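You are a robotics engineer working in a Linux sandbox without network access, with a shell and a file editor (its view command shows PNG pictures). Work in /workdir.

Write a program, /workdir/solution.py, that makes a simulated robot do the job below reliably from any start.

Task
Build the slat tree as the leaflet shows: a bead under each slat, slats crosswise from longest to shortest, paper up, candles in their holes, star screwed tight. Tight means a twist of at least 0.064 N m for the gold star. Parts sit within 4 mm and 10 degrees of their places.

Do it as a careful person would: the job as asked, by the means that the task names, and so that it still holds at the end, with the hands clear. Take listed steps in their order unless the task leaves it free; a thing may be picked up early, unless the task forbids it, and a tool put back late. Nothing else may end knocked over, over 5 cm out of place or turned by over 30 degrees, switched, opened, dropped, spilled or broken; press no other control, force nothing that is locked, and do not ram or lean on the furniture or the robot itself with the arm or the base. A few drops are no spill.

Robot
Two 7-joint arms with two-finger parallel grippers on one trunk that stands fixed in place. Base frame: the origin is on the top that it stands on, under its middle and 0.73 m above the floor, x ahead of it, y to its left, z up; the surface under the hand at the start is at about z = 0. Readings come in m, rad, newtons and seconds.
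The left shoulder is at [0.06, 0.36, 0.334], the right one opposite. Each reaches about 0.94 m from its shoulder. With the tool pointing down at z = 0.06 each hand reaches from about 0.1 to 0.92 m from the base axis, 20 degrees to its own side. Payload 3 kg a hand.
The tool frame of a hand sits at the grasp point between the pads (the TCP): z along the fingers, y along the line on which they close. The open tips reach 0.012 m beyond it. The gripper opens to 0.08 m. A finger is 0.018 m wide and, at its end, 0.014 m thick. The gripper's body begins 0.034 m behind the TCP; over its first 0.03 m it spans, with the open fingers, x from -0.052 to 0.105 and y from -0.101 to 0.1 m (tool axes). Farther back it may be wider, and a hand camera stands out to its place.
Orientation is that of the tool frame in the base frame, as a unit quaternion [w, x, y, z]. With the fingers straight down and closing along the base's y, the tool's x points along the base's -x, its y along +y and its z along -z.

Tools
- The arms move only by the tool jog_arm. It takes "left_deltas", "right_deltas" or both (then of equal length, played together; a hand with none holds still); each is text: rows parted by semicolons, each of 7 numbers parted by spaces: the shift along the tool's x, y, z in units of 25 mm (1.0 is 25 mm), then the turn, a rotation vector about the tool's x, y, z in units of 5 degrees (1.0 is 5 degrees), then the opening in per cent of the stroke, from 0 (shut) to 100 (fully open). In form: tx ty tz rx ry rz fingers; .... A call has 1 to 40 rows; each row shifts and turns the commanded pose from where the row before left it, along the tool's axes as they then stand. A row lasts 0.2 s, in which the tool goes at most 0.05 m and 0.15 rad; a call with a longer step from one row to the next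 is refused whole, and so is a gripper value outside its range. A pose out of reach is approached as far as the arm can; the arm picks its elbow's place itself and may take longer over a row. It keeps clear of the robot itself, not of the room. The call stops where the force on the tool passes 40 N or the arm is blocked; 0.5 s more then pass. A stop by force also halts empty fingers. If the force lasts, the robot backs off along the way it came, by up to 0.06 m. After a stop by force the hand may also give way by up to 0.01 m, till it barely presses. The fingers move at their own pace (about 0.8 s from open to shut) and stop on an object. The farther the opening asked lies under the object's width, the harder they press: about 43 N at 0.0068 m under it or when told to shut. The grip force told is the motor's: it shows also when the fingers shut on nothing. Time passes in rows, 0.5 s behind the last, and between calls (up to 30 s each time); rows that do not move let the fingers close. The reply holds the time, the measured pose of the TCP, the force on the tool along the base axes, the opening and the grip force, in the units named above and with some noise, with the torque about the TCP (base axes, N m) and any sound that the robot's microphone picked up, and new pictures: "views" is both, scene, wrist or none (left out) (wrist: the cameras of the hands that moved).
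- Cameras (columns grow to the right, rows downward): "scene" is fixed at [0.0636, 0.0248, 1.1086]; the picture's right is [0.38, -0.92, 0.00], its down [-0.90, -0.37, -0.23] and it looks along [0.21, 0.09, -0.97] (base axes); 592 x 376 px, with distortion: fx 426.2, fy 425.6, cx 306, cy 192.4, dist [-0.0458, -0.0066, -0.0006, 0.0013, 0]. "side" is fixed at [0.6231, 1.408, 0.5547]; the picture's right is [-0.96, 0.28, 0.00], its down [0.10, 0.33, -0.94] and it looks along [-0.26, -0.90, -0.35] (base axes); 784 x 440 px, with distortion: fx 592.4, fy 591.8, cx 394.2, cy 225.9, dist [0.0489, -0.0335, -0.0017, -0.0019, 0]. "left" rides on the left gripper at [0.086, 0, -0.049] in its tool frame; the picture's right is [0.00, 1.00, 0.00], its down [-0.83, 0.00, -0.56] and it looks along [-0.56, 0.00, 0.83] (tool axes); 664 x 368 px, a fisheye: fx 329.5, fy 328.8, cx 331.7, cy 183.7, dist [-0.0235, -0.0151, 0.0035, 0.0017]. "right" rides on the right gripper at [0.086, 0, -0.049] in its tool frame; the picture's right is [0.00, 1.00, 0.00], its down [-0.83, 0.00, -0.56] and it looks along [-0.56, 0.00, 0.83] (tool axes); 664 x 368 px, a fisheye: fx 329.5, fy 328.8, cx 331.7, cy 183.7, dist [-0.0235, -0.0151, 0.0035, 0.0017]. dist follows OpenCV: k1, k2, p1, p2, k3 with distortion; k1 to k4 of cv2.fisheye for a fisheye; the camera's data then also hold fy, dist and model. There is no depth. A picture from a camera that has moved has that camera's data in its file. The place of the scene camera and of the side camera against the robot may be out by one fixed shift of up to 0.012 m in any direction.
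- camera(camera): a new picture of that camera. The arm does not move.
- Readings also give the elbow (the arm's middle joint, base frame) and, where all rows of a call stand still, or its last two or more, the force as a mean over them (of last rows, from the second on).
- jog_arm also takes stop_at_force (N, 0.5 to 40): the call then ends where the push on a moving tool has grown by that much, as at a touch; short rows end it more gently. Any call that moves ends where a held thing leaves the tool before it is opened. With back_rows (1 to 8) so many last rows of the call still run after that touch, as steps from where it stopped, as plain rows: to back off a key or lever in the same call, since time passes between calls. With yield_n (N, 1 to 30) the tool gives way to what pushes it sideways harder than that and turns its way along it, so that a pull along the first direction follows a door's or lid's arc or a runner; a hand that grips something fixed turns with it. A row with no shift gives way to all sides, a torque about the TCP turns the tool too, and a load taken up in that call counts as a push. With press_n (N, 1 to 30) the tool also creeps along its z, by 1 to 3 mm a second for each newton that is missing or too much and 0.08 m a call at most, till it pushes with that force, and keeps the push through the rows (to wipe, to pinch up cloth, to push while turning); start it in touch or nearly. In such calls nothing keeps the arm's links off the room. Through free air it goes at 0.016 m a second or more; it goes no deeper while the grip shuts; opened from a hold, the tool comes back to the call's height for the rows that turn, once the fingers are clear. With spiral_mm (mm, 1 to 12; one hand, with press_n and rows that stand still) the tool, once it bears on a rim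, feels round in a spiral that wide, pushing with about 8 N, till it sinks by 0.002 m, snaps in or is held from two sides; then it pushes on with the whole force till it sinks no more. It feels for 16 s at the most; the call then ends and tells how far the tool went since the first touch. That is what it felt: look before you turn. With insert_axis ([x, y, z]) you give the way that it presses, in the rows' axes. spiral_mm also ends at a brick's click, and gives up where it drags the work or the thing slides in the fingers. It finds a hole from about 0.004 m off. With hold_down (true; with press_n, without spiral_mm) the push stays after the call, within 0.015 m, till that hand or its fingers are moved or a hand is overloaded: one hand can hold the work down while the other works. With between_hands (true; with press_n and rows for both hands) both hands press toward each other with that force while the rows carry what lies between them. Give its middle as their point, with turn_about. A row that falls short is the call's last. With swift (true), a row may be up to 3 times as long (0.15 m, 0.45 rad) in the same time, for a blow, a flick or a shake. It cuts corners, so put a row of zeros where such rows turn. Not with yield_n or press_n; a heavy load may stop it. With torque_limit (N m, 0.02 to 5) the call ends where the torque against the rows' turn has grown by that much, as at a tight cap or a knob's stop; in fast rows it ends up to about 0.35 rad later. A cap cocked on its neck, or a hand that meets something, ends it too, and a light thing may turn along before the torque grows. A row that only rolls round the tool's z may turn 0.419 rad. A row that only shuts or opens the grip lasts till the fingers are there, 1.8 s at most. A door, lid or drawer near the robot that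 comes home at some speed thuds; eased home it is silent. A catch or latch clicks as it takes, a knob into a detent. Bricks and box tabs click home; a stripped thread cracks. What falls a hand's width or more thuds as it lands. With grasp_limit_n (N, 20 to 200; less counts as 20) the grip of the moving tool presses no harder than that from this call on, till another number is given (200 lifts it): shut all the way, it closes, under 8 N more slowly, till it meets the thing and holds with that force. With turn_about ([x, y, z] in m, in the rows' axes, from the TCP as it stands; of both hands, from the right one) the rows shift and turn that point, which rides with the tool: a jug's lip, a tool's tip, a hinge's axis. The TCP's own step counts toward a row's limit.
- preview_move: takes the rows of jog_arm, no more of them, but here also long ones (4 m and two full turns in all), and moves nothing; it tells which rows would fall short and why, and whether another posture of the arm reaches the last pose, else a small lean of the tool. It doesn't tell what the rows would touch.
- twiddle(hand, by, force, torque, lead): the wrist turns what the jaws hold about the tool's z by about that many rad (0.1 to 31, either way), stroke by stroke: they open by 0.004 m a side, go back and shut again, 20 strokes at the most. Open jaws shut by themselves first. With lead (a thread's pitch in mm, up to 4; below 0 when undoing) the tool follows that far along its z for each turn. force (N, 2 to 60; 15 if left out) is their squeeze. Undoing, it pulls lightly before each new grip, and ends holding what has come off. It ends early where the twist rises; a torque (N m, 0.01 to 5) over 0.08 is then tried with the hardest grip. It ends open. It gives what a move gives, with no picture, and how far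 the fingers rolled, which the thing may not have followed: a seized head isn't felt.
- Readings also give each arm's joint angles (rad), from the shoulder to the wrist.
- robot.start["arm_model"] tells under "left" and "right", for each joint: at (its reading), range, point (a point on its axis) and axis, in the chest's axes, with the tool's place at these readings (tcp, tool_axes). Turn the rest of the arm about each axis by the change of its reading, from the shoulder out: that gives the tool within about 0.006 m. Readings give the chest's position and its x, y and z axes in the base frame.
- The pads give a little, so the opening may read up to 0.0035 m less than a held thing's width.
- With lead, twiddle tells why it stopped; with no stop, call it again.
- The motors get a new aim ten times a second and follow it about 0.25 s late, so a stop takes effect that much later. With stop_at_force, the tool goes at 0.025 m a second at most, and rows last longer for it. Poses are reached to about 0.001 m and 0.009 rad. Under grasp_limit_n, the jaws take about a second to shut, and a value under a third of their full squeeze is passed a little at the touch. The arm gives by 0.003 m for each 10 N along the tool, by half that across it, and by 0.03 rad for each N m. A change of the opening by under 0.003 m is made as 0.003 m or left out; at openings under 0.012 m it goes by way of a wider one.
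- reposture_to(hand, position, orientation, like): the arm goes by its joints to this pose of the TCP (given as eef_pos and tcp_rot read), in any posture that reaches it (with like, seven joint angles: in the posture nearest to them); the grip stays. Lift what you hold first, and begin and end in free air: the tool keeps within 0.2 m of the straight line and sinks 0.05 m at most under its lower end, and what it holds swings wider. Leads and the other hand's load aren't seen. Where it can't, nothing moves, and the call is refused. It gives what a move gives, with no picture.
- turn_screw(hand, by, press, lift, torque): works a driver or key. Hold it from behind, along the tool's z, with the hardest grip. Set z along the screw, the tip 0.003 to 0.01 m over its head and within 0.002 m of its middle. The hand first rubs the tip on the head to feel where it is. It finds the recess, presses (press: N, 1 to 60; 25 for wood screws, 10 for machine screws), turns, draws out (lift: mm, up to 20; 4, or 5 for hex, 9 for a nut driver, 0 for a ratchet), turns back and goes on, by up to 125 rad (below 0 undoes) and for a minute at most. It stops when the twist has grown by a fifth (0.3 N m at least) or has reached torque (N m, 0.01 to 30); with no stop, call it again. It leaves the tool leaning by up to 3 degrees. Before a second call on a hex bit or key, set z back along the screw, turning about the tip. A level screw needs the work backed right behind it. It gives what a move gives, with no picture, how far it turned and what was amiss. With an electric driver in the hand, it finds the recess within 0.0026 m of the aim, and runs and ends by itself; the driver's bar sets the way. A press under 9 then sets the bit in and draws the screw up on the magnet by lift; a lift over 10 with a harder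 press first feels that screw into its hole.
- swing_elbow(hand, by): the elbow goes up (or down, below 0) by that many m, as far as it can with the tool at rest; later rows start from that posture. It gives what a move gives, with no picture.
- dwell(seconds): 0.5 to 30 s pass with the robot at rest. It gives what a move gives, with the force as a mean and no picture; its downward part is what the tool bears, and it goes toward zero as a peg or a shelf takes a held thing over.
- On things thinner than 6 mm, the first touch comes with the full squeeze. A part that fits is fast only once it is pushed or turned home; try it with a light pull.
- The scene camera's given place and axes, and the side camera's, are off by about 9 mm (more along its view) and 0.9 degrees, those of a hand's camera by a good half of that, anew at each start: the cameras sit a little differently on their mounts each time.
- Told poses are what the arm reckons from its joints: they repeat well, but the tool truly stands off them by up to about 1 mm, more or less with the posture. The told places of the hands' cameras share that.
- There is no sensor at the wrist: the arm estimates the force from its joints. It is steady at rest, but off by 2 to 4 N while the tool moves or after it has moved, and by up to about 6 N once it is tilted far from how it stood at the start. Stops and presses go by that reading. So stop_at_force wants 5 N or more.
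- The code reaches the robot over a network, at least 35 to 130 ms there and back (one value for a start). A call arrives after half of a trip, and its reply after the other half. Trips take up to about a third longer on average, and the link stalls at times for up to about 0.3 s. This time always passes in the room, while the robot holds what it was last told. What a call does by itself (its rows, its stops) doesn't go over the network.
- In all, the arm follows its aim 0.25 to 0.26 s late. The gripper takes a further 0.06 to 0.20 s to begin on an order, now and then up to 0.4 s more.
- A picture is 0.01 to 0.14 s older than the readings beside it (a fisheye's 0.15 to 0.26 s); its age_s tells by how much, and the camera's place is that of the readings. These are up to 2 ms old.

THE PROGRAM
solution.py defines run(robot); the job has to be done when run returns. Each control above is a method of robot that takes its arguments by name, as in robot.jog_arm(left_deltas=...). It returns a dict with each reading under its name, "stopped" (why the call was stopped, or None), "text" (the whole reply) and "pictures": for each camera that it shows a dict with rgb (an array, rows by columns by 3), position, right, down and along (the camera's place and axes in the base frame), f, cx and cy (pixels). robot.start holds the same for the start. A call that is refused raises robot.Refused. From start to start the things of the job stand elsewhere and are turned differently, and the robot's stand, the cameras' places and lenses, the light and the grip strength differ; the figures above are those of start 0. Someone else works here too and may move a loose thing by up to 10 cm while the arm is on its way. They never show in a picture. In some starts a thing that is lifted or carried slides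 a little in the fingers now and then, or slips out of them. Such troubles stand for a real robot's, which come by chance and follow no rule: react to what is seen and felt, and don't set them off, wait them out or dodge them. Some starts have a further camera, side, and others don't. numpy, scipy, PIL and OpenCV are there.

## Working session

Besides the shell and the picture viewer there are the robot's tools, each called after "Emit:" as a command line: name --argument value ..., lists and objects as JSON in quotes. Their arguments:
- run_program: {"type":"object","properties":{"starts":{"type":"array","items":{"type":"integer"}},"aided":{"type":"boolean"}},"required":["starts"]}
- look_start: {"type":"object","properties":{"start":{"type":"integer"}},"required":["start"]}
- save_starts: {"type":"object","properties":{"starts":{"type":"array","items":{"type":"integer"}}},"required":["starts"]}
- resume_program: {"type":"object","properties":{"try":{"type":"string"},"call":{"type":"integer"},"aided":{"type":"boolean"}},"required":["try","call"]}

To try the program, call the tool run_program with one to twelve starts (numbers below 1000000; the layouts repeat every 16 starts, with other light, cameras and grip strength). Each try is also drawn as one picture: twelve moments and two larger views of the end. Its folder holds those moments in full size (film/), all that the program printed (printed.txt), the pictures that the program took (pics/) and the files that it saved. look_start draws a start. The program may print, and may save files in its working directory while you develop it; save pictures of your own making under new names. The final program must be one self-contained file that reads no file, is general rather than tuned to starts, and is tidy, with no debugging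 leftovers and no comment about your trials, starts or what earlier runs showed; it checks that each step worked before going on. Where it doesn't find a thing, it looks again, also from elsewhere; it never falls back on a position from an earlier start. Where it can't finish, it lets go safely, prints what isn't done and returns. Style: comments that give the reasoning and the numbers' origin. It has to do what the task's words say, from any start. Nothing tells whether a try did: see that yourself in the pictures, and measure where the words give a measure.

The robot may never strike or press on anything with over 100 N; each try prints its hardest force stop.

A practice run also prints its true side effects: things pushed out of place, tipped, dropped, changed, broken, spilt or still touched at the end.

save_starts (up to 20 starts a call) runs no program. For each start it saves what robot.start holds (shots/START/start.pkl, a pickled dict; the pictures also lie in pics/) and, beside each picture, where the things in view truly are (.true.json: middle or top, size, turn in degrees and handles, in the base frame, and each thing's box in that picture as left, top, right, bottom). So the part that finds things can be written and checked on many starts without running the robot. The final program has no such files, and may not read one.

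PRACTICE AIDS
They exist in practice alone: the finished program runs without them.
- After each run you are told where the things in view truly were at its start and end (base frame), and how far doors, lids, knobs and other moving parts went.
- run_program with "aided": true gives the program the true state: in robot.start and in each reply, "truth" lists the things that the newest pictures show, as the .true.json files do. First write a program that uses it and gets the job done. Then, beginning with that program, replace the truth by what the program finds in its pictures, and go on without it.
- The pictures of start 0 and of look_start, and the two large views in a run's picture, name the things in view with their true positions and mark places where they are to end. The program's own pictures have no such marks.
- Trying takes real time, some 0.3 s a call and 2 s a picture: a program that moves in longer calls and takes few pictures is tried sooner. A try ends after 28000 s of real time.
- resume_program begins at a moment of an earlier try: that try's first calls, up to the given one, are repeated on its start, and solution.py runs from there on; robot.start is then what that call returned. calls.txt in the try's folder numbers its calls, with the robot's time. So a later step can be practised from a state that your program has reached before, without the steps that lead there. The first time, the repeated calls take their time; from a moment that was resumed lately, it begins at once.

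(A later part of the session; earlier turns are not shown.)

```bash
cd /workdir && wc -l src/*.py && cat build.sh
```

```text
    13 src/00_head.py
   132 src/10_geometry.py
   187 src/20_things.py
   248 src/30_vision.py
   114 src/40_arm.py
   331 src/50_motion.py
   336 src/60_scene.py
   247 src/70_fetch.py
   358 src/80_job.py
  1966 total
#!/bin/bash
# build.sh            -> final ; build.sh dev [STOP] [run call]...   (several run/call pairs: picked by robot.start)
cd /workdir; cat src/*.py > solution.py
if [ "$1" = dev ]; then cat tmp/dev.py >> solution.py; echo "STOP = ${2:-99}" >> solution.py; shift; shift; R=""
 while [ -n "$1" ]; do R="$R('$(basename runs/$1*)', $2),"; shift; shift; done; echo "RESUME = [$R]" >> solution.py; fi
python -c "import ast;ast.parse(open('solution.py').read())"
```

```bash
cd /workdir && cat src/00_head.py src/10_geometry.py src/20_things.py
```

```text
import collections
import contextlib
import itertools

import cv2
import numpy as np
from numpy.linalg import inv, norm
from scipy import ndimage
from scipy.linalg import block_diag
from scipy.sparse import csgraph
from scipy.spatial.transform import Rotation

UP = np.array([0.0, 0.0, 1.0])


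# ---------------------------------------------------------------------------------------------
# Poses (4 x 4, or stacks of them) and solids
# ---------------------------------------------------------------------------------------------

def unit(v):
    v = np.asarray(v, float)
    return v / (np.linalg.norm(v, axis=-1, keepdims=True) + 1e-12)


def pose(position=(0, 0, 0), rotation=np.eye(3)):
    T = np.eye(4)
    T[:3, :3], T[:3, 3] = rotation, position
    return T


def shift(x=0.0, y=0.0, z=0.0):
    return pose((x, y, z))


def turn(axis, degrees):
    """Rotation about "x", "y" or "z"."""
    return pose(rotation=Rotation.from_euler(axis, degrees, degrees=True).as_matrix())


def twist(v):
    """Pose from a shift and a rotation vector."""
    return pose(v[:3], Rotation.from_rotvec(v[3:6]).as_matrix())


def rotvec(R):
    return Rotation.from_matrix(R[..., :3, :3]).as_rotvec()


def carry(T, points):
    return np.asarray(points) @ T[:3, :3].T + T[:3, 3]


def blend(A, B, share):
    """The pose that lies `share` of the way from A to B."""
    step = Rotation.from_rotvec(share * rotvec(A[:3, :3].T @ B[:3, :3])).as_matrix()
    return pose(A[:3, 3] + share * (B[:3, 3] - A[:3, 3]), A[:3, :3] @ step)


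def apart(A, B):
    """Distance (m) and angle (degrees) between two poses."""
    return norm(A[:3, 3] - B[:3, 3]), np.degrees(norm(rotvec(A[:3, :3].T @ B[:3, :3])))


def heading(T):
    """Direction of a pose's x axis about the vertical, in degrees."""
    return np.degrees(np.arctan2(T[1, 0], T[0, 0]))


def angle(a, b):
    return np.degrees(np.arccos(np.clip(unit(a) @ unit(b), -1, 1)))


def wrap(degrees, period=360):
    return (degrees + period / 2) % period - period / 2


def pointing(position, axis):
    """A pose whose z is `axis`, reached from upright by the shortest turn."""
    across = np.cross(UP, axis)
    across = unit(across) if norm(across) > 1e-9 else np.array([1.0, 0, 0])
    return twist(np.r_[position, across * np.radians(angle(UP, axis))])


def block(x, y, z, T=np.eye(4)):
    """A solid is a list of boxes (pose, half sizes). This one spans the ranges x, y and z of T."""
    low, high = np.array([x, y, z], float).T
    return [(T @ pose((low + high) / 2), (high - low) / 2)]


def drum(radius, z, T=np.eye(4), boxes=4):
    """A cylinder, as the polygon that some crossed boxes make."""
    side = radius * np.tan(np.pi / (2 * boxes))
    return [block((-radius, radius), (-side, side), z, T @ turn("z", 180 * i / boxes))[0] for i in range(boxes)]


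def moved(T, solid):
    return [(T @ frame, half) for frame, half in solid]


def grown(solid, by):
    return [(frame, half + by) for frame, half in solid]


def stacked(solid):
    return np.array([box[0] for box in solid]), np.array([box[1] for box in solid])


def ball_gaps(centres, radii, solid):
    """Least distance from a solid of each set of balls; centres is (sets, balls, 3)."""
    poses, halves = stacked(solid)
    local = np.einsum("nsmi,mij->nsmj", centres[:, :, None] - poses[:, :3, 3], poses[:, :3, :3], optimize=True)
    return (norm(np.maximum(np.abs(local) - halves, 0), axis=-1) - radii[:, None]).min(axis=(1, 2))


def solid_gaps(poses, body, solid, far=0.04):
    """Least distance (at most `far`) from a solid of `body` at each pose, by separating axes."""
    gaps = np.full(len(poses), far)
    if not solid or not body:
        return gaps
    (own, own_half), (other, other_half) = stacked(body), stacked(solid)
    own = poses[:, None] @ own
    offset = np.einsum("nbmi,mij->nbmj", own[:, :, None, :3, 3] - other[:, :3, 3], other[:, :3, :3], optimize=True)
    rough = norm(np.maximum(np.abs(offset) - other_half, 0), axis=-1) - norm(own_half, axis=1)[:, None]
    n, b, m = np.nonzero(rough < far)
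    if len(n):
        A, B = own[n, b, :3, :3].transpose(0, 2, 1), other[m, :3, :3].transpose(0, 2, 1)
        crossed = np.cross(A[:, :, None], B[:, None]).reshape(-1, 9, 3)
        axes = unit(np.concatenate([A, B, crossed + 1e-9], axis=1))
        spans = [(np.abs(axes @ M.transpose(0, 2, 1)) * half[:, None]).sum(-1)
                 for M, half in ((A, own_half[b]), (B, other_half[m]))]
        between = np.abs((axes * (own[n, b, :3, 3] - other[m, :3, 3])[:, None]).sum(-1))
        np.minimum.at(gaps, n, (between - spans[0] - spans[1]).max(axis=1))
    return gaps


def hidden(eye, points, solid):
    """Which points lie behind (or in) a solid, seen from `eye`."""
    if not solid or not len(points):
        return np.zeros(len(points), bool)
    poses, halves = stacked(solid)
    start = np.einsum("mi,mij->mj", eye - poses[:, :3, 3], poses[:, :3, :3])[:, :, None]
    way = poses[:, :3, :3].transpose(0, 2, 1) @ (points - eye).T + 1e-12
    a, b = (-halves[:, :, None] - start) / way, (halves[:, :, None] - start) / way
    enters, leaves = np.minimum(a, b).max(1), np.maximum(a, b).min(1)
    return ((enters < leaves) & (enters < 1) & (leaves > 0)).any(axis=0)


# ---------------------------------------------------------------------------------------------
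# The things: sizes (measured in the hand cameras' pictures), solids and ways to grip them
# ---------------------------------------------------------------------------------------------

BOARD = 0.009  # height of the work board above the table
SLAT_LENGTHS = (0.23, 0.2, 0.17, 0.14, 0.11, 0.08)
TIP = 0.012  # the finger tips reach this far beyond the TCP
ROUND = np.array([turn("z", yaw) for yaw in range(0, 360, 15)])


def downward(yaw=0.0, lean=0.0):
    """Fingers down. At yaw 0 the camera is on the robot's side; a lean above 0 raises the camera."""
    return turn("z", yaw) @ turn("y", 180 + lean)


def pinch(point, yaw, lean, depth, across=0.0):
    """The tool pose that has `point` between the pads, `depth` from the tips, `across` toward the camera."""
    return pose(point) @ downward(yaw, lean) @ shift(-across, 0, depth - TIP)


# What shows of a thing is a list of outlines. "solid": the silhouette of the points' convex hull;
# "face" and "hole": a loop with the colour inside or outside it, which shows where it runs anticlockwise.
Outline = collections.namedtuple("Outline", "kind colour points")
Grasp = collections.namedtuple("Grasp", "cost tool width")  # the tool's pose is in the thing's frame


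def rings(*profile, x=0.0, count=24):
    """Circles about z, one for each (radius, height)."""
    around = np.arange(count) * 2 * np.pi / count
    return np.concatenate([np.c_[x + r * np.cos(around), r * np.sin(around), np.full(count, z)] for r, z in profile])


def frames(*profile):
    """Rectangles about z, one for each (half length, half width, height)."""
    return np.array([(a * x, b * y, z) for x, y, z in profile for a, b in ((1, 1), (-1, 1), (-1, -1), (1, -1))])


class Thing:
    name, colour = "", ""
    solid, outlines = [], []  # for keeping clear of it, and for seeing it
    sure = 0.55  # the share of its outlines that tells it from look-alikes; the thing itself shows about 0.1 more
    rests, yaws = [np.eye(4)], range(0, 180, 5)  # the ways it can lie on a flat top, and the turns to search
    steady = 2  # so many of those ways will do for laying it down
    flat = 5  # degrees within which it is taken to lie flat
    twins = np.array([np.eye(4), turn("z", 180)])  # the turns that leave it as it was
    handles = []  # the grasps by which the wrist turns it on the rod
    backs = []  # where a finger can press on it as it lies: points inside it, and how far below its top they are

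    def __init__(self, T=None):
        self.pose = T

    def body(self):
        return moved(self.pose, self.solid)

    @property
    def place(self):
        return self.pose[:3, 3]

    def serves(self, grasp):
        """Whether it can be put in its place from this grasp, with that place in the camera's view."""
        return angle(grasp[:3, 2], -UP) < 42

    def nearest(self, seat):
        """The seat, turned as the thing now is."""
        return min(seat @ self.twins, key=lambda twin: apart(twin, self.pose)[1])


class Bead(Thing):
    """A barrel about z, with its origin in the middle."""
    name, colour, sure = "bead", "red", 0.8
    rests, yaws = [shift(z=0.0075), shift(z=0.015) @ turn("x", 90)], range(0, 180, 30)
    twins, backs = ROUND, [((x, y, 0), 0.0075) for x, y in ((0, 0), (0.008, 0), (-0.008, 0), (0, 0.008), (0, -0.008))]
    solid = drum(0.015, (-0.0075, 0.0075))
    outlines = [Outline("solid", "red", rings(*((0.015 - 0.0026 * abs(h) ** 3.5, 0.0075 * h) for h in np.linspace(-1, 1, 7)))),
                *(Outline("hole", "red", rings((0.0091, 0.0075 * side))[::side]) for side in (1, -1))]

    def grasps(self):
        """On a leaning finger the bead sits toward the low corner."""
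        for yaw, lean, depth in itertools.product(range(0, 360, 15), (0, 15, -15, 30, -30, 45, -50), (0.006, 0.0045, 0.003)):
            across = 0.002 if lean == 0 else -0.004 * lean / 45
            yield Grasp(abs(lean) / 15 + (0.006 - depth) * 400, pinch((0, 0, 0), yaw, lean, depth, across), 0.03)


class Slat(Thing):
    """Its length along x, the paper toward z, the origin in the middle."""
    colour, sure = "green", 0.72
    rests = [shift(z=0.006), shift(z=0.015) @ turn("x", 90)]
    handles = [Grasp(0, pinch((0, 0, 0), yaw, 0, 0.003), 0.03) for yaw in (0, 180)]

    def __init__(self, length, T=None):
        super().__init__(T)
        self.length = length
        self.name = f"{length * 1000:.0f} mm slat"
        self.solid = block((-length / 2, length / 2), (-0.015, 0.015), (-0.006, 0.006))
        self.sockets = [(side * (length / 2 - 0.013), 0, -0.003) for side in (-1, 1) if length > 0.15]  # the holes' bottoms
        # The holes are snug: a candle first tips the slat by 8 degrees, till that binds on the rod, and only then goes in.
        self.give = np.radians(8) * (length / 2 - 0.013) - 0.001
        self.backs = [((share * (length / 2 - 0.015), 0, 0), 0.006) for share in (0, 0.5, -0.5, 1, -1)]
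        self.outlines = [Outline("solid", "green", frames((length / 2, 0.015, -0.006), (length / 2, 0.015, 0.006))),
                         Outline("hole", "green", frames((0.0064, 0.0064, 0.006))),
                         *(Outline("hole", "green", rings((0.00595, 0.006), x=x, count=16)) for x, _, _ in self.sockets)]

    def grasps(self):
        """Best near the middle, with the square hole a little toward the camera, where it shows."""
        for side, lean, ahead, room in itertools.product((1, -1), (0, 15, -15, 30, 40), np.arange(-0.097, 0.1, 0.015),
                                                         (0.0015, 0.004)):
            if abs(ahead) < self.length / 2 - 0.01:
                sin, cos = np.sin(np.radians(abs(lean))), np.cos(np.radians(lean))
                depth = (0.006 - room - 0.009 * sin) / cos
                cost = abs(lean) / 15 + abs(ahead - 0.008) * (40 if ahead > 0 else 55) + (room - 0.0015) * 300
                yield Grasp(cost, pinch((side * ahead, 0, 0), 90 - 90 * side, lean, depth), 0.03)


class Candle(Thing):
    """Stands along z on its origin."""
    name, colour, flat = "candle", "wax", 12
    rests, yaws = [shift(z=0.0055) @ turn("y", 90), shift(z=0.0005)], range(0, 360, 15)
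    steady = 1  # it only stands in the rack
    twins = ROUND
    solid = drum(0.0055, (0, 0.037), boxes=2) + drum(0.002, (0.037, 0.049), boxes=2)
    outlines = [Outline("solid", "wax", rings((0.0039, 0), (0.0055, 0.0016), (0.0055, 0.0371))),
                Outline("solid", "gold", rings((0.0012, 0.0371), (0.0027, 0.042), (0.0003, 0.0493), count=12))]

    def grasps(self):
        """With the camera low the hand leans out of the tree, and sees the candle's foot."""
        for yaw, lean in itertools.product(range(0, 360, 15), (-22, -14, -30, -10)):
            yield Grasp(abs(lean + 22) / 10, pinch((0, 0, 0.031), yaw, lean, 0.007), 0.011)
        for twin in self.twins:  # for one that lies: by its lower end, which leaves room for the other hand
            yield Grasp(3, twin @ shift(z=0.007) @ turn("x", -90) @ pinch((0, 0, 0), -90, 0, 0.004), 0.011)


class Star(Thing):
    """From the hub's underside along z to the top point; the plate's faces look along y."""
    name, colour, sure, flat = "star", "gold", 0.64, 0
    rests, yaws = [shift(z=0.012) @ turn("x", 97), np.eye(4)], range(0, 360, 8)
    backs = [((0, 0, 0.034), 0.0042)]
    handles = [Grasp(0, pinch((0, 0, 0.039), yaw, 0, 0.007), 0.01) for yaw in (0, 180)]
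    solid = drum(0.011, (0, 0.012)) + block((-0.027, 0.027), (-0.0042, 0.0042), (0.011, 0.062))
    ray = np.array([(x, y, z) for x, z in ((0, -0.004), (0.0075, 0.0103), (0, 0.0276), (-0.0075, 0.0103))
                    for y in (-0.0042, 0.0042)])
    outlines = [Outline("solid", "gold", points) for points in
                [rings((0.0109, 0), (0.0109, 0.012)), rings((0.005, 0.012), (0.004, 0.022), count=8),
                 *map(carry, (shift(z=0.0341) @ turn("y", 72 * i) for i in range(5)), [ray] * 5)]]
    outlines.append(Outline("hole", "gold", rings((0.0033, 0), count=12)[::-1]))

    def grasps(self):
        """Lying, it can only be taken by the hub; only from the top, by the plate's faces, can the wrist screw it on."""
        for side, lean, depth in itertools.product((90, -90), (0, -10, 10, -20), (0.009, 0.007, 0.005)):
            lying = shift(0, 0, 0.0005 - 0.0002 * max(lean, 0)) @ turn("z", 90 + side) @ turn("x", -90)
            yield Grasp(max(lean / 3, -lean / 10) + (0.009 - depth) * 300, lying @ pinch((0, 0, 0), -90, lean, depth), 0.022)
        yield from self.handles


class Foot(Thing):
    """The foot with its square rod; the origin is on the board."""
    name, colour, sure, yaws = "foot", "white", 0.7, [0]
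    radius, top, shoulder, stud = 0.058, 0.036, 0.201, 0.209
    solid = drum(radius, (0, top)) + block((-0.006, 0.006), (-0.006, 0.006), (top, stud))
    outlines = [Outline("face", "white", rings((radius - 0.0003, top - 0.0007), count=64)),
                Outline("solid", "wood", frames((0.006, 0.006, top), (0.006, 0.006, 0.197), (0.0042, 0.0042, shoulder))),
                Outline("solid", "white", rings((0.003, shoulder), (0.003, stud), count=12))]


class Rack(Thing):
    """The candles' rack, along x; the origin is on the board."""
    name, colour, sure = "rack", "wood", 0.45
    solid = block((-0.126, 0.126), (-0.015, 0.015), (0, 0.012))
    outlines = [Outline("solid", "wood", frames((0.126, 0.015, 0), (0.126, 0.015, 0.012)))]
    sockets = 0.042 * (np.arange(6) - 2.5)


class Leaflet(Thing):
    """The origin is the middle of its lower edge. Board, walls and bin stand fixed around it."""
    name, colour = "leaflet", "white"
    sheet = shift(z=0.0035) @ turn("y", 29.6)
    solid = (block((-0.001, 0.008), (-0.213, 0.213), (0, 0.302), sheet)
             + block((0.004, 0.06), (-0.213, 0.213), (0, 0.2), sheet))
    outlines = [Outline("face", "white", carry(sheet @ shift(z=0.151) @ turn("y", -90), frames((0.151, 0.2107, 0))))]
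    ground = (block((-0.345, 0.205), (-0.44, 0.44), (-0.05, 0)) + block((-0.8, 0.2), (-0.8, 1), (-0.1, -BOARD)))
    # Triangulated from the hand cameras: back wall, right wall, bin, the wall shelf over it, the shelf's
    # slanting brackets, and the dresser with lamp and peg rail behind the right arm.
    room = (block((0.2, 0.4), (-1, 1.2), (-0.1, 1.2)) + block((-1.2, 0.4), (-1, -0.8), (-0.1, 1.2))
            + block((-0.05, 0.2), (0.46, 0.8), (0, 0.15)) + block((-0.37, 0.2), (0.39, 1.2), (0.78, 0.9))
            + block((-0.55, 0), (0.49, 1.1), (-0.02, 0.2), shift(0.2, 0, 0.53) @ turn("y", 30.5))
            + block((-1.4, -0.74), (-0.8, -0.33), (-0.1, 0.66)))
```

```bash
cd /workdir && cat src/30_vision.py
```

```text
# ---------------------------------------------------------------------------------------------
# Pictures, and fitting the things' outlines to the edges in them
# ---------------------------------------------------------------------------------------------

# The materials' R, G and B as multiples of the work board's, measured in the hand cameras' pictures.
COLOURS = {"green": (0.43, 0.84, 0.68), "red": (1.03, 0.4, 0.47), "gold": (1.06, 0.98, 0.52),
           "wood": (1.2, 1.06, 0.88), "white": (1.59, 1.67, 1.88), "wax": (1.59, 1.67, 1.88)}
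Camera = collections.namedtuple("Camera", "correction tint")  # from its told pose to the true one; how it shows the board


class View:
    """One picture of a hand camera. `mount` is its told pose; `blockers` is what of the robot may hide things."""

    def __init__(self, picture, camera, blockers):
        axes = np.array([picture["right"], picture["down"], picture["along"]]).T
        self.mount = pose(picture["position"], Rotation.from_matrix(axes).as_matrix())
        self.camera, self.blockers = camera, blockers
        self.focal, self.centre = np.array([picture["f"], picture["fy"]]), np.array([picture["cx"], picture["cy"]])
        self.lens = np.r_[picture["dist"][::-1], 1]
        self.size = np.array(picture["rgb"].shape[1::-1])
        self.image = cv2.GaussianBlur(np.float32(picture["rgb"] / np.median(picture["rgb"][::4, ::4, 1])), (0, 0), 0.6)

    @property
    def pose(self):
        return self.mount @ self.camera.correction

    def read(self, pixels):
        """The colours at these pixels, with the board at about (1, 1, 1)."""
        flat = np.float32(pixels).reshape(-1, pixels.shape[-2], 2)
        colours = cv2.remap(self.image, flat, None, cv2.INTER_LINEAR, borderMode=cv2.BORDER_REPLICATE)
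        return colours.reshape(*pixels.shape[:-1], 3) / self.camera.tint

    def project(self, points):
        T = self.pose
        local = (points - T[:3, 3]) @ T[:3, :3]
        out = norm(local[..., :2], axis=-1, keepdims=True) + 1e-12
        theta = np.minimum(np.arctan2(out, local[..., 2:]), 1.4)
        return self.centre + self.focal * local[..., :2] / out * theta * np.polyval(self.lens, theta ** 2)

    def shows(self, pixels):
        """Inside the picture and inside the fisheye's circle, which ends at about one focal length."""
        inside = ((pixels > 2) & (pixels < self.size - 3)).all(-1)
        return inside & (norm((pixels - self.centre) / self.focal, axis=-1) < 0.97)


def contrast(outline):
    """Weights on R, G and B whose sum falls where the outline's material ends.

    On white that is plain brightness; wax in the shade is no brighter than wood, but bluer. Around a hole
    it is the depth of the colour, as the hole may be dark or show bare wood. Else the sum is 0 on the
    material in any shade and below 0 on the board, so that a dark side face makes no edge against the top.
    """
    colour = unit(COLOURS[outline.colour])
    if outline.colour == "wax":
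        return np.array([-0.4, -1, 2])
    if outline.colour == "white":
        return colour / 1.5
    return unit(colour - 0.95 * colour.mean()) if outline.kind == "hole" else unit(colour * colour.sum() - 1)


Marks = collections.namedtuple("Marks", "points pixels normals slopes weights total")


def marks(thing, view, others):
    """Points on the thing's outlines that should show as edges, with their normals (away from the material)."""
    eye = view.pose[:3, 3]
    parts, cones = [], []
    for outline in thing.outlines:
        loop = carry(thing.pose, outline.points)
        if outline.kind == "solid":
            local = (loop - eye) @ pointing(eye, loop.mean(0) - eye)[:3, :3]
            loop = loop[cv2.convexHull(np.float32(local[:, :2] / np.abs(local[:, 2:]))[:, None], returnPoints=False)[:, 0]]
        sides = np.roll(loop, -1, axis=0) - loop
        facing = outline.kind == "solid" or unit(np.cross(sides[0], sides[1])) @ unit(eye - loop.mean(0)) > 0.2
        outward = unit(np.cross(loop - eye, sides))
        outward *= -np.sign(outward @ (loop.mean(0) - eye))[:, None]
        # One mark for every 3 px, but fewer on long sides, so that a slat's short ends count too.
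        spans = norm(np.cross(unit(loop + sides / 2 - eye), sides), axis=1) * view.focal[0] / norm(loop - eye, axis=1)
        counts = np.cumsum(np.r_[0, np.minimum(spans / 3, np.maximum(spans / 12, 20))])
        index, shares = np.divmod(np.interp(np.arange(0.5, counts[-1] * facing), counts, np.arange(len(counts))), 1)
        index = index.astype(int)
        hole = outline.kind == "hole"
        parts.append((loop[index] + shares[:, None] * sides[index], sides[index], outward[index] * (-1 if hole else 1),
                      np.tile(contrast(outline), (len(index), 1)), np.full(len(index), "hole" if hole else outline.colour)))
        if not hole:
            cones.append((outward, norm(loop.mean(0) - eye), outline.colour))
    points, sides, outward, weights, kinds = (np.concatenate(column) for column in zip(*parts))

    # An edge doesn't show where something hides it, or where its own colour lies beside it.
    beside = points + outward * norm(points - eye, axis=1, keepdims=True) * 2 / view.focal[0] - eye
    keep = np.ones(len(points), bool)
    for planes, distance, colour in cones:
        covered = ((beside @ planes.T).max(axis=1) < 0) & (kinds != "hole")
        keep &= ~(covered & ((kinds == colour) | (norm(points - eye, axis=1) > distance)))
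    total = keep.sum()
    pixels = view.project(points)
    keep &= view.shows(pixels)
    others = [other for other in others if other is not thing]
    alike = [box for other in others if other.colour == thing.colour != "white" for box in other.body()]
    keep[keep] = ~hidden(eye, eye + 3 * beside[keep], alike)
    nearer = points + 0.003 * unit(eye - points)
    keep[keep] = ~hidden(eye, nearer[keep], view.blockers + [box for other in others for box in other.body()])

    points, pixels = points[keep], pixels[keep]
    slopes = (view.project(points[:, None] + 1e-5 * np.eye(3)) - pixels[:, None]) / 1e-5
    normals = unit(np.einsum("nij,ni->nj", slopes, sides[keep])[:, ::-1] * [1, -1])
    slopes = np.einsum("nij,nj->ni", slopes, normals)
    signs = np.sign((slopes * outward[keep]).sum(axis=1, keepdims=True))
    return Marks(points, pixels, normals * signs, slopes * signs, weights[keep], total)


def edges(found, view, reach):
    """For each mark, how many px along its normal the material ends (nan if not within `reach`)."""
    if not len(found.points):
        return np.zeros(0)
    blur = max(0.8, reach / 5)
    steps = np.arange(-int(2 * reach + 6 * blur + 4), int(2 * reach + 6 * blur + 4) + 1) / 2
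    normals = found.normals[:, None]
    lines = found.pixels[:, None] + steps[:, None] * normals
    colours = np.mean([view.read(lines + along * normals[..., ::-1] * [1, -1]) for along in (-1, 0, 1)], axis=0)
    profile = (colours * found.weights[:, None]).sum(axis=-1)
    # The slope, scaled to the height of a step that the lens has blurred by about 1 px. Noise is about 0.02.
    drop = -ndimage.gaussian_filter1d(profile, 2 * blur, order=1, mode="nearest") * 5 * np.hypot(blur, 1.1)
    inner, outer = (np.roll(profile, side * int(2 * blur + 3), axis=1) for side in (1, -1))
    peaks = (drop > np.roll(drop, 1, axis=1)) & (drop >= np.roll(drop, -1, axis=1)) & (np.abs(steps) <= reach)
    peaks &= (drop > 0.07) & (inner > 0.55 * outer) & view.shows(lines)
    best = np.argmax(peaks * np.sqrt(np.abs(drop)) * np.exp(-0.7 * (steps / reach) ** 2), axis=1)
    a, b, c = (drop[np.arange(len(best)), np.clip(best + i, 0, len(steps) - 1)] for i in (-1, 0, 1))
    return np.where(peaks.any(axis=1), steps[best] + 0.25 * (a - c) / (a - 2 * b + c - 1e-9), np.nan)


def leeway(sideways, height, tilt, yaw, T=np.eye(4)):
    """How far a pose may be off along and about T's x, y and z: standard deviations in mm and degrees."""
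    shifts, turns = np.r_[np.broadcast_to(sideways, 2), height] / 1000, np.radians(np.r_[np.broadcast_to(tilt, 2), yaw])
    return block_diag(T[:3, :3] * shifts, T[:3, :3] * turns)


STANDING = leeway(20, 0.1, 0.1, 30)
UPRIGHT = leeway(3, 2, 2, 10)
LEANING = leeway(20, 6, 25, 30)
Match = collections.namedtuple("Match", "share seen")


def fit(groups, views, others=(), reach=10, mounts=()):
    """Moves groups (things, leeway) onto their edges, by robust Gauss-Newton over a narrowing search.

    A thing may be in several groups, and cameras are fitted too if `mounts` lists them as (camera, leeway).
    Edges may also lie about a third of a pixel in or out in each view, since blur lets the brighter side grow.
    """
    things = list({thing: None for group, _ in groups for thing in group})
    sigmas = block_diag(*(spread for _, spread in (*groups, *mounts)), 0.3 * np.eye(2 * len(views)))
    state, first_bias = np.zeros(len(sigmas)), 6 * (len(groups) + len(mounts))
    for span in (reach, reach, max(reach / 2, 3), max(reach / 4, 3), 2.5, 2):
        rows, misses = [], []
        for thing, (v, view) in itertools.product(things, enumerate(views)):
            found = marks(thing, view, others)
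            offsets = edges(found, view, span)
            good = np.isfinite(offsets)
            points, slopes, T = found.points[good], found.slopes[good], view.pose
            row = np.zeros((len(points), len(sigmas)))
            for g, (group, _) in enumerate(groups):
                if thing in group:
                    row[:, 6 * g:6 * g + 6] = np.c_[slopes, np.cross(points - group[0].place, slopes)]
            for c, (camera, _) in enumerate(mounts, len(groups)):
                if camera is view.camera:
                    row[:, 6 * c:6 * c + 6] = -np.c_[slopes @ T[:3, :3], np.cross(points - T[:3, 3], slopes) @ T[:3, :3]]
            bias = first_bias + 2 * v + (found.weights[good].sum(axis=1) > 1)
            row[np.arange(len(points)), bias] = 1
            rows.append(row)
            misses.append(offsets[good] - state[bias])
        J, miss, step = np.concatenate(rows) @ sigmas, np.concatenate(misses), np.zeros(len(sigmas))
        for scale in (span, span / 2, span / 3, span / 3):
            weighted = J.T / (1 + ((miss - J @ step) / scale) ** 2) ** 2 / max(1, span / 5) ** 2
            step = np.linalg.solve(weighted @ J + np.eye(len(step)), weighted @ miss - np.linalg.solve(sigmas, state))
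        step = sigmas @ step
        state += step
        for g, (group, _) in enumerate(groups):
            pivot = pose(group[0].place)
            for thing in group:
                thing.pose = pivot @ twist(step[6 * g:6 * g + 6]) @ inv(pivot) @ thing.pose
        for c, (camera, _) in enumerate(mounts, len(groups)):
            camera.correction[:] = camera.correction @ twist(step[6 * c:6 * c + 6])


def match(things, views, others=()):
    """The share of the marks that have their edge within 1.2 px + 0.5 mm, and how many whole outlines' worth show."""
    hits = count = seen = 0
    for view, thing in itertools.product(views, things):
        found = marks(thing, view, others)
        hits += (np.abs(edges(found, view, 4)) < 1.2 + 0.0005 * norm(found.slopes, axis=1)).sum()
        count += len(found.points)
        seen += len(found.points) / max(found.total, 1) / len(things)
    return Match(hits / (count + 2), seen)


def sweep(thing, view, shifts):
    """Moves the thing by whichever of the shifts puts the most contrast across its outlines."""
    found = marks(thing, view, ())
    pixels = view.project(found.points + shifts[:, None])
    inside, outside = ((view.read(pixels + side * found.normals) * found.weights).sum(axis=-1) for side in (-5, 5))
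    thing.pose = pose(shifts[np.argmax((np.clip(inside - outside, -0.5, 0.5) * view.shows(pixels)).sum(axis=1))]) @ thing.pose


class Plan:
    """A top view of the work area, made of several pictures, in which things are searched by their footprints."""
    cell = 0.0025

    def __init__(self, views, leaflet, colour, height, known):
        self.corner = np.r_[-0.05, leaflet.place[1] - 0.7]
        x, y = np.meshgrid(*(self.corner[i] + self.cell * np.arange(count) for i, count in enumerate((310, 540))))
        points = np.dstack([x, y, np.full_like(x, height)])

        def hue(rgb):  # brightness counts little, since shade changes it
            logs = np.log(np.asarray(rgb) + 0.1)
            return logs - 0.8 * logs.mean(axis=-1, keepdims=True) - 0.2 * np.log(1.1)

        wanted, total, count = hue(COLOURS[colour]), 0, 0
        for view in views:
            pixels, eye, coarse = view.project(points), view.pose[:3, 3], points[2::5, 2::5]
            behind = hidden(eye, coarse.reshape(-1, 3), view.blockers + known).reshape(coarse.shape[:2])
            weight = view.shows(pixels) * ~behind.repeat(5, 0).repeat(5, 1) / ((points - eye) ** 2).sum(axis=-1)
            hues = hue(view.read(pixels))
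            hues /= np.maximum(hues @ wanted / (wanted @ wanted), 1)[..., None]  # a deeper colour is as good
            total += weight * np.maximum(1 - norm(hues - wanted, axis=-1) / norm(wanted), 0)
            count += weight
        self.likeness = np.float32(total / (count + 0.1))

    def search(self, thing, rest, count):
        """The best few places for the thing, lying as in `rest`: its colour inside the footprint and none around."""
        best, yaws = np.zeros_like(self.likeness), np.zeros_like(self.likeness)
        shapes = [carry(rest, outline.points) for outline in thing.outlines if outline.colour == thing.colour]
        half = int(norm(np.concatenate(shapes)[:, :2], axis=1).max() / self.cell) + 5
        for yaw in thing.yaws:
            inside = np.zeros((2 * half + 1, 2 * half + 1), np.float32)
            for shape in shapes:
                corners = (carry(turn("z", yaw), shape)[:, :2] / self.cell + half) * 16
                cv2.fillConvexPoly(inside, cv2.convexHull(np.int32(corners)), 1, shift=4)
            around = cv2.dilate(inside, np.ones((7, 7))) - inside
            score = cv2.filter2D(self.likeness, -1, inside / inside.sum() - around / around.sum(), borderType=cv2.BORDER_CONSTANT)
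            yaws[score > best] = yaw
            best = np.maximum(best, score)
        for _ in range(count):
            row, column = np.unravel_index(np.argmax(best), best.shape)
            if best[row, column] > 0.06:
                yield shift(*self.corner + self.cell * np.array([column, row])) @ turn("z", yaws[row, column]) @ rest
            cv2.circle(best, (int(column), int(row)), 8, 0, -1)
```

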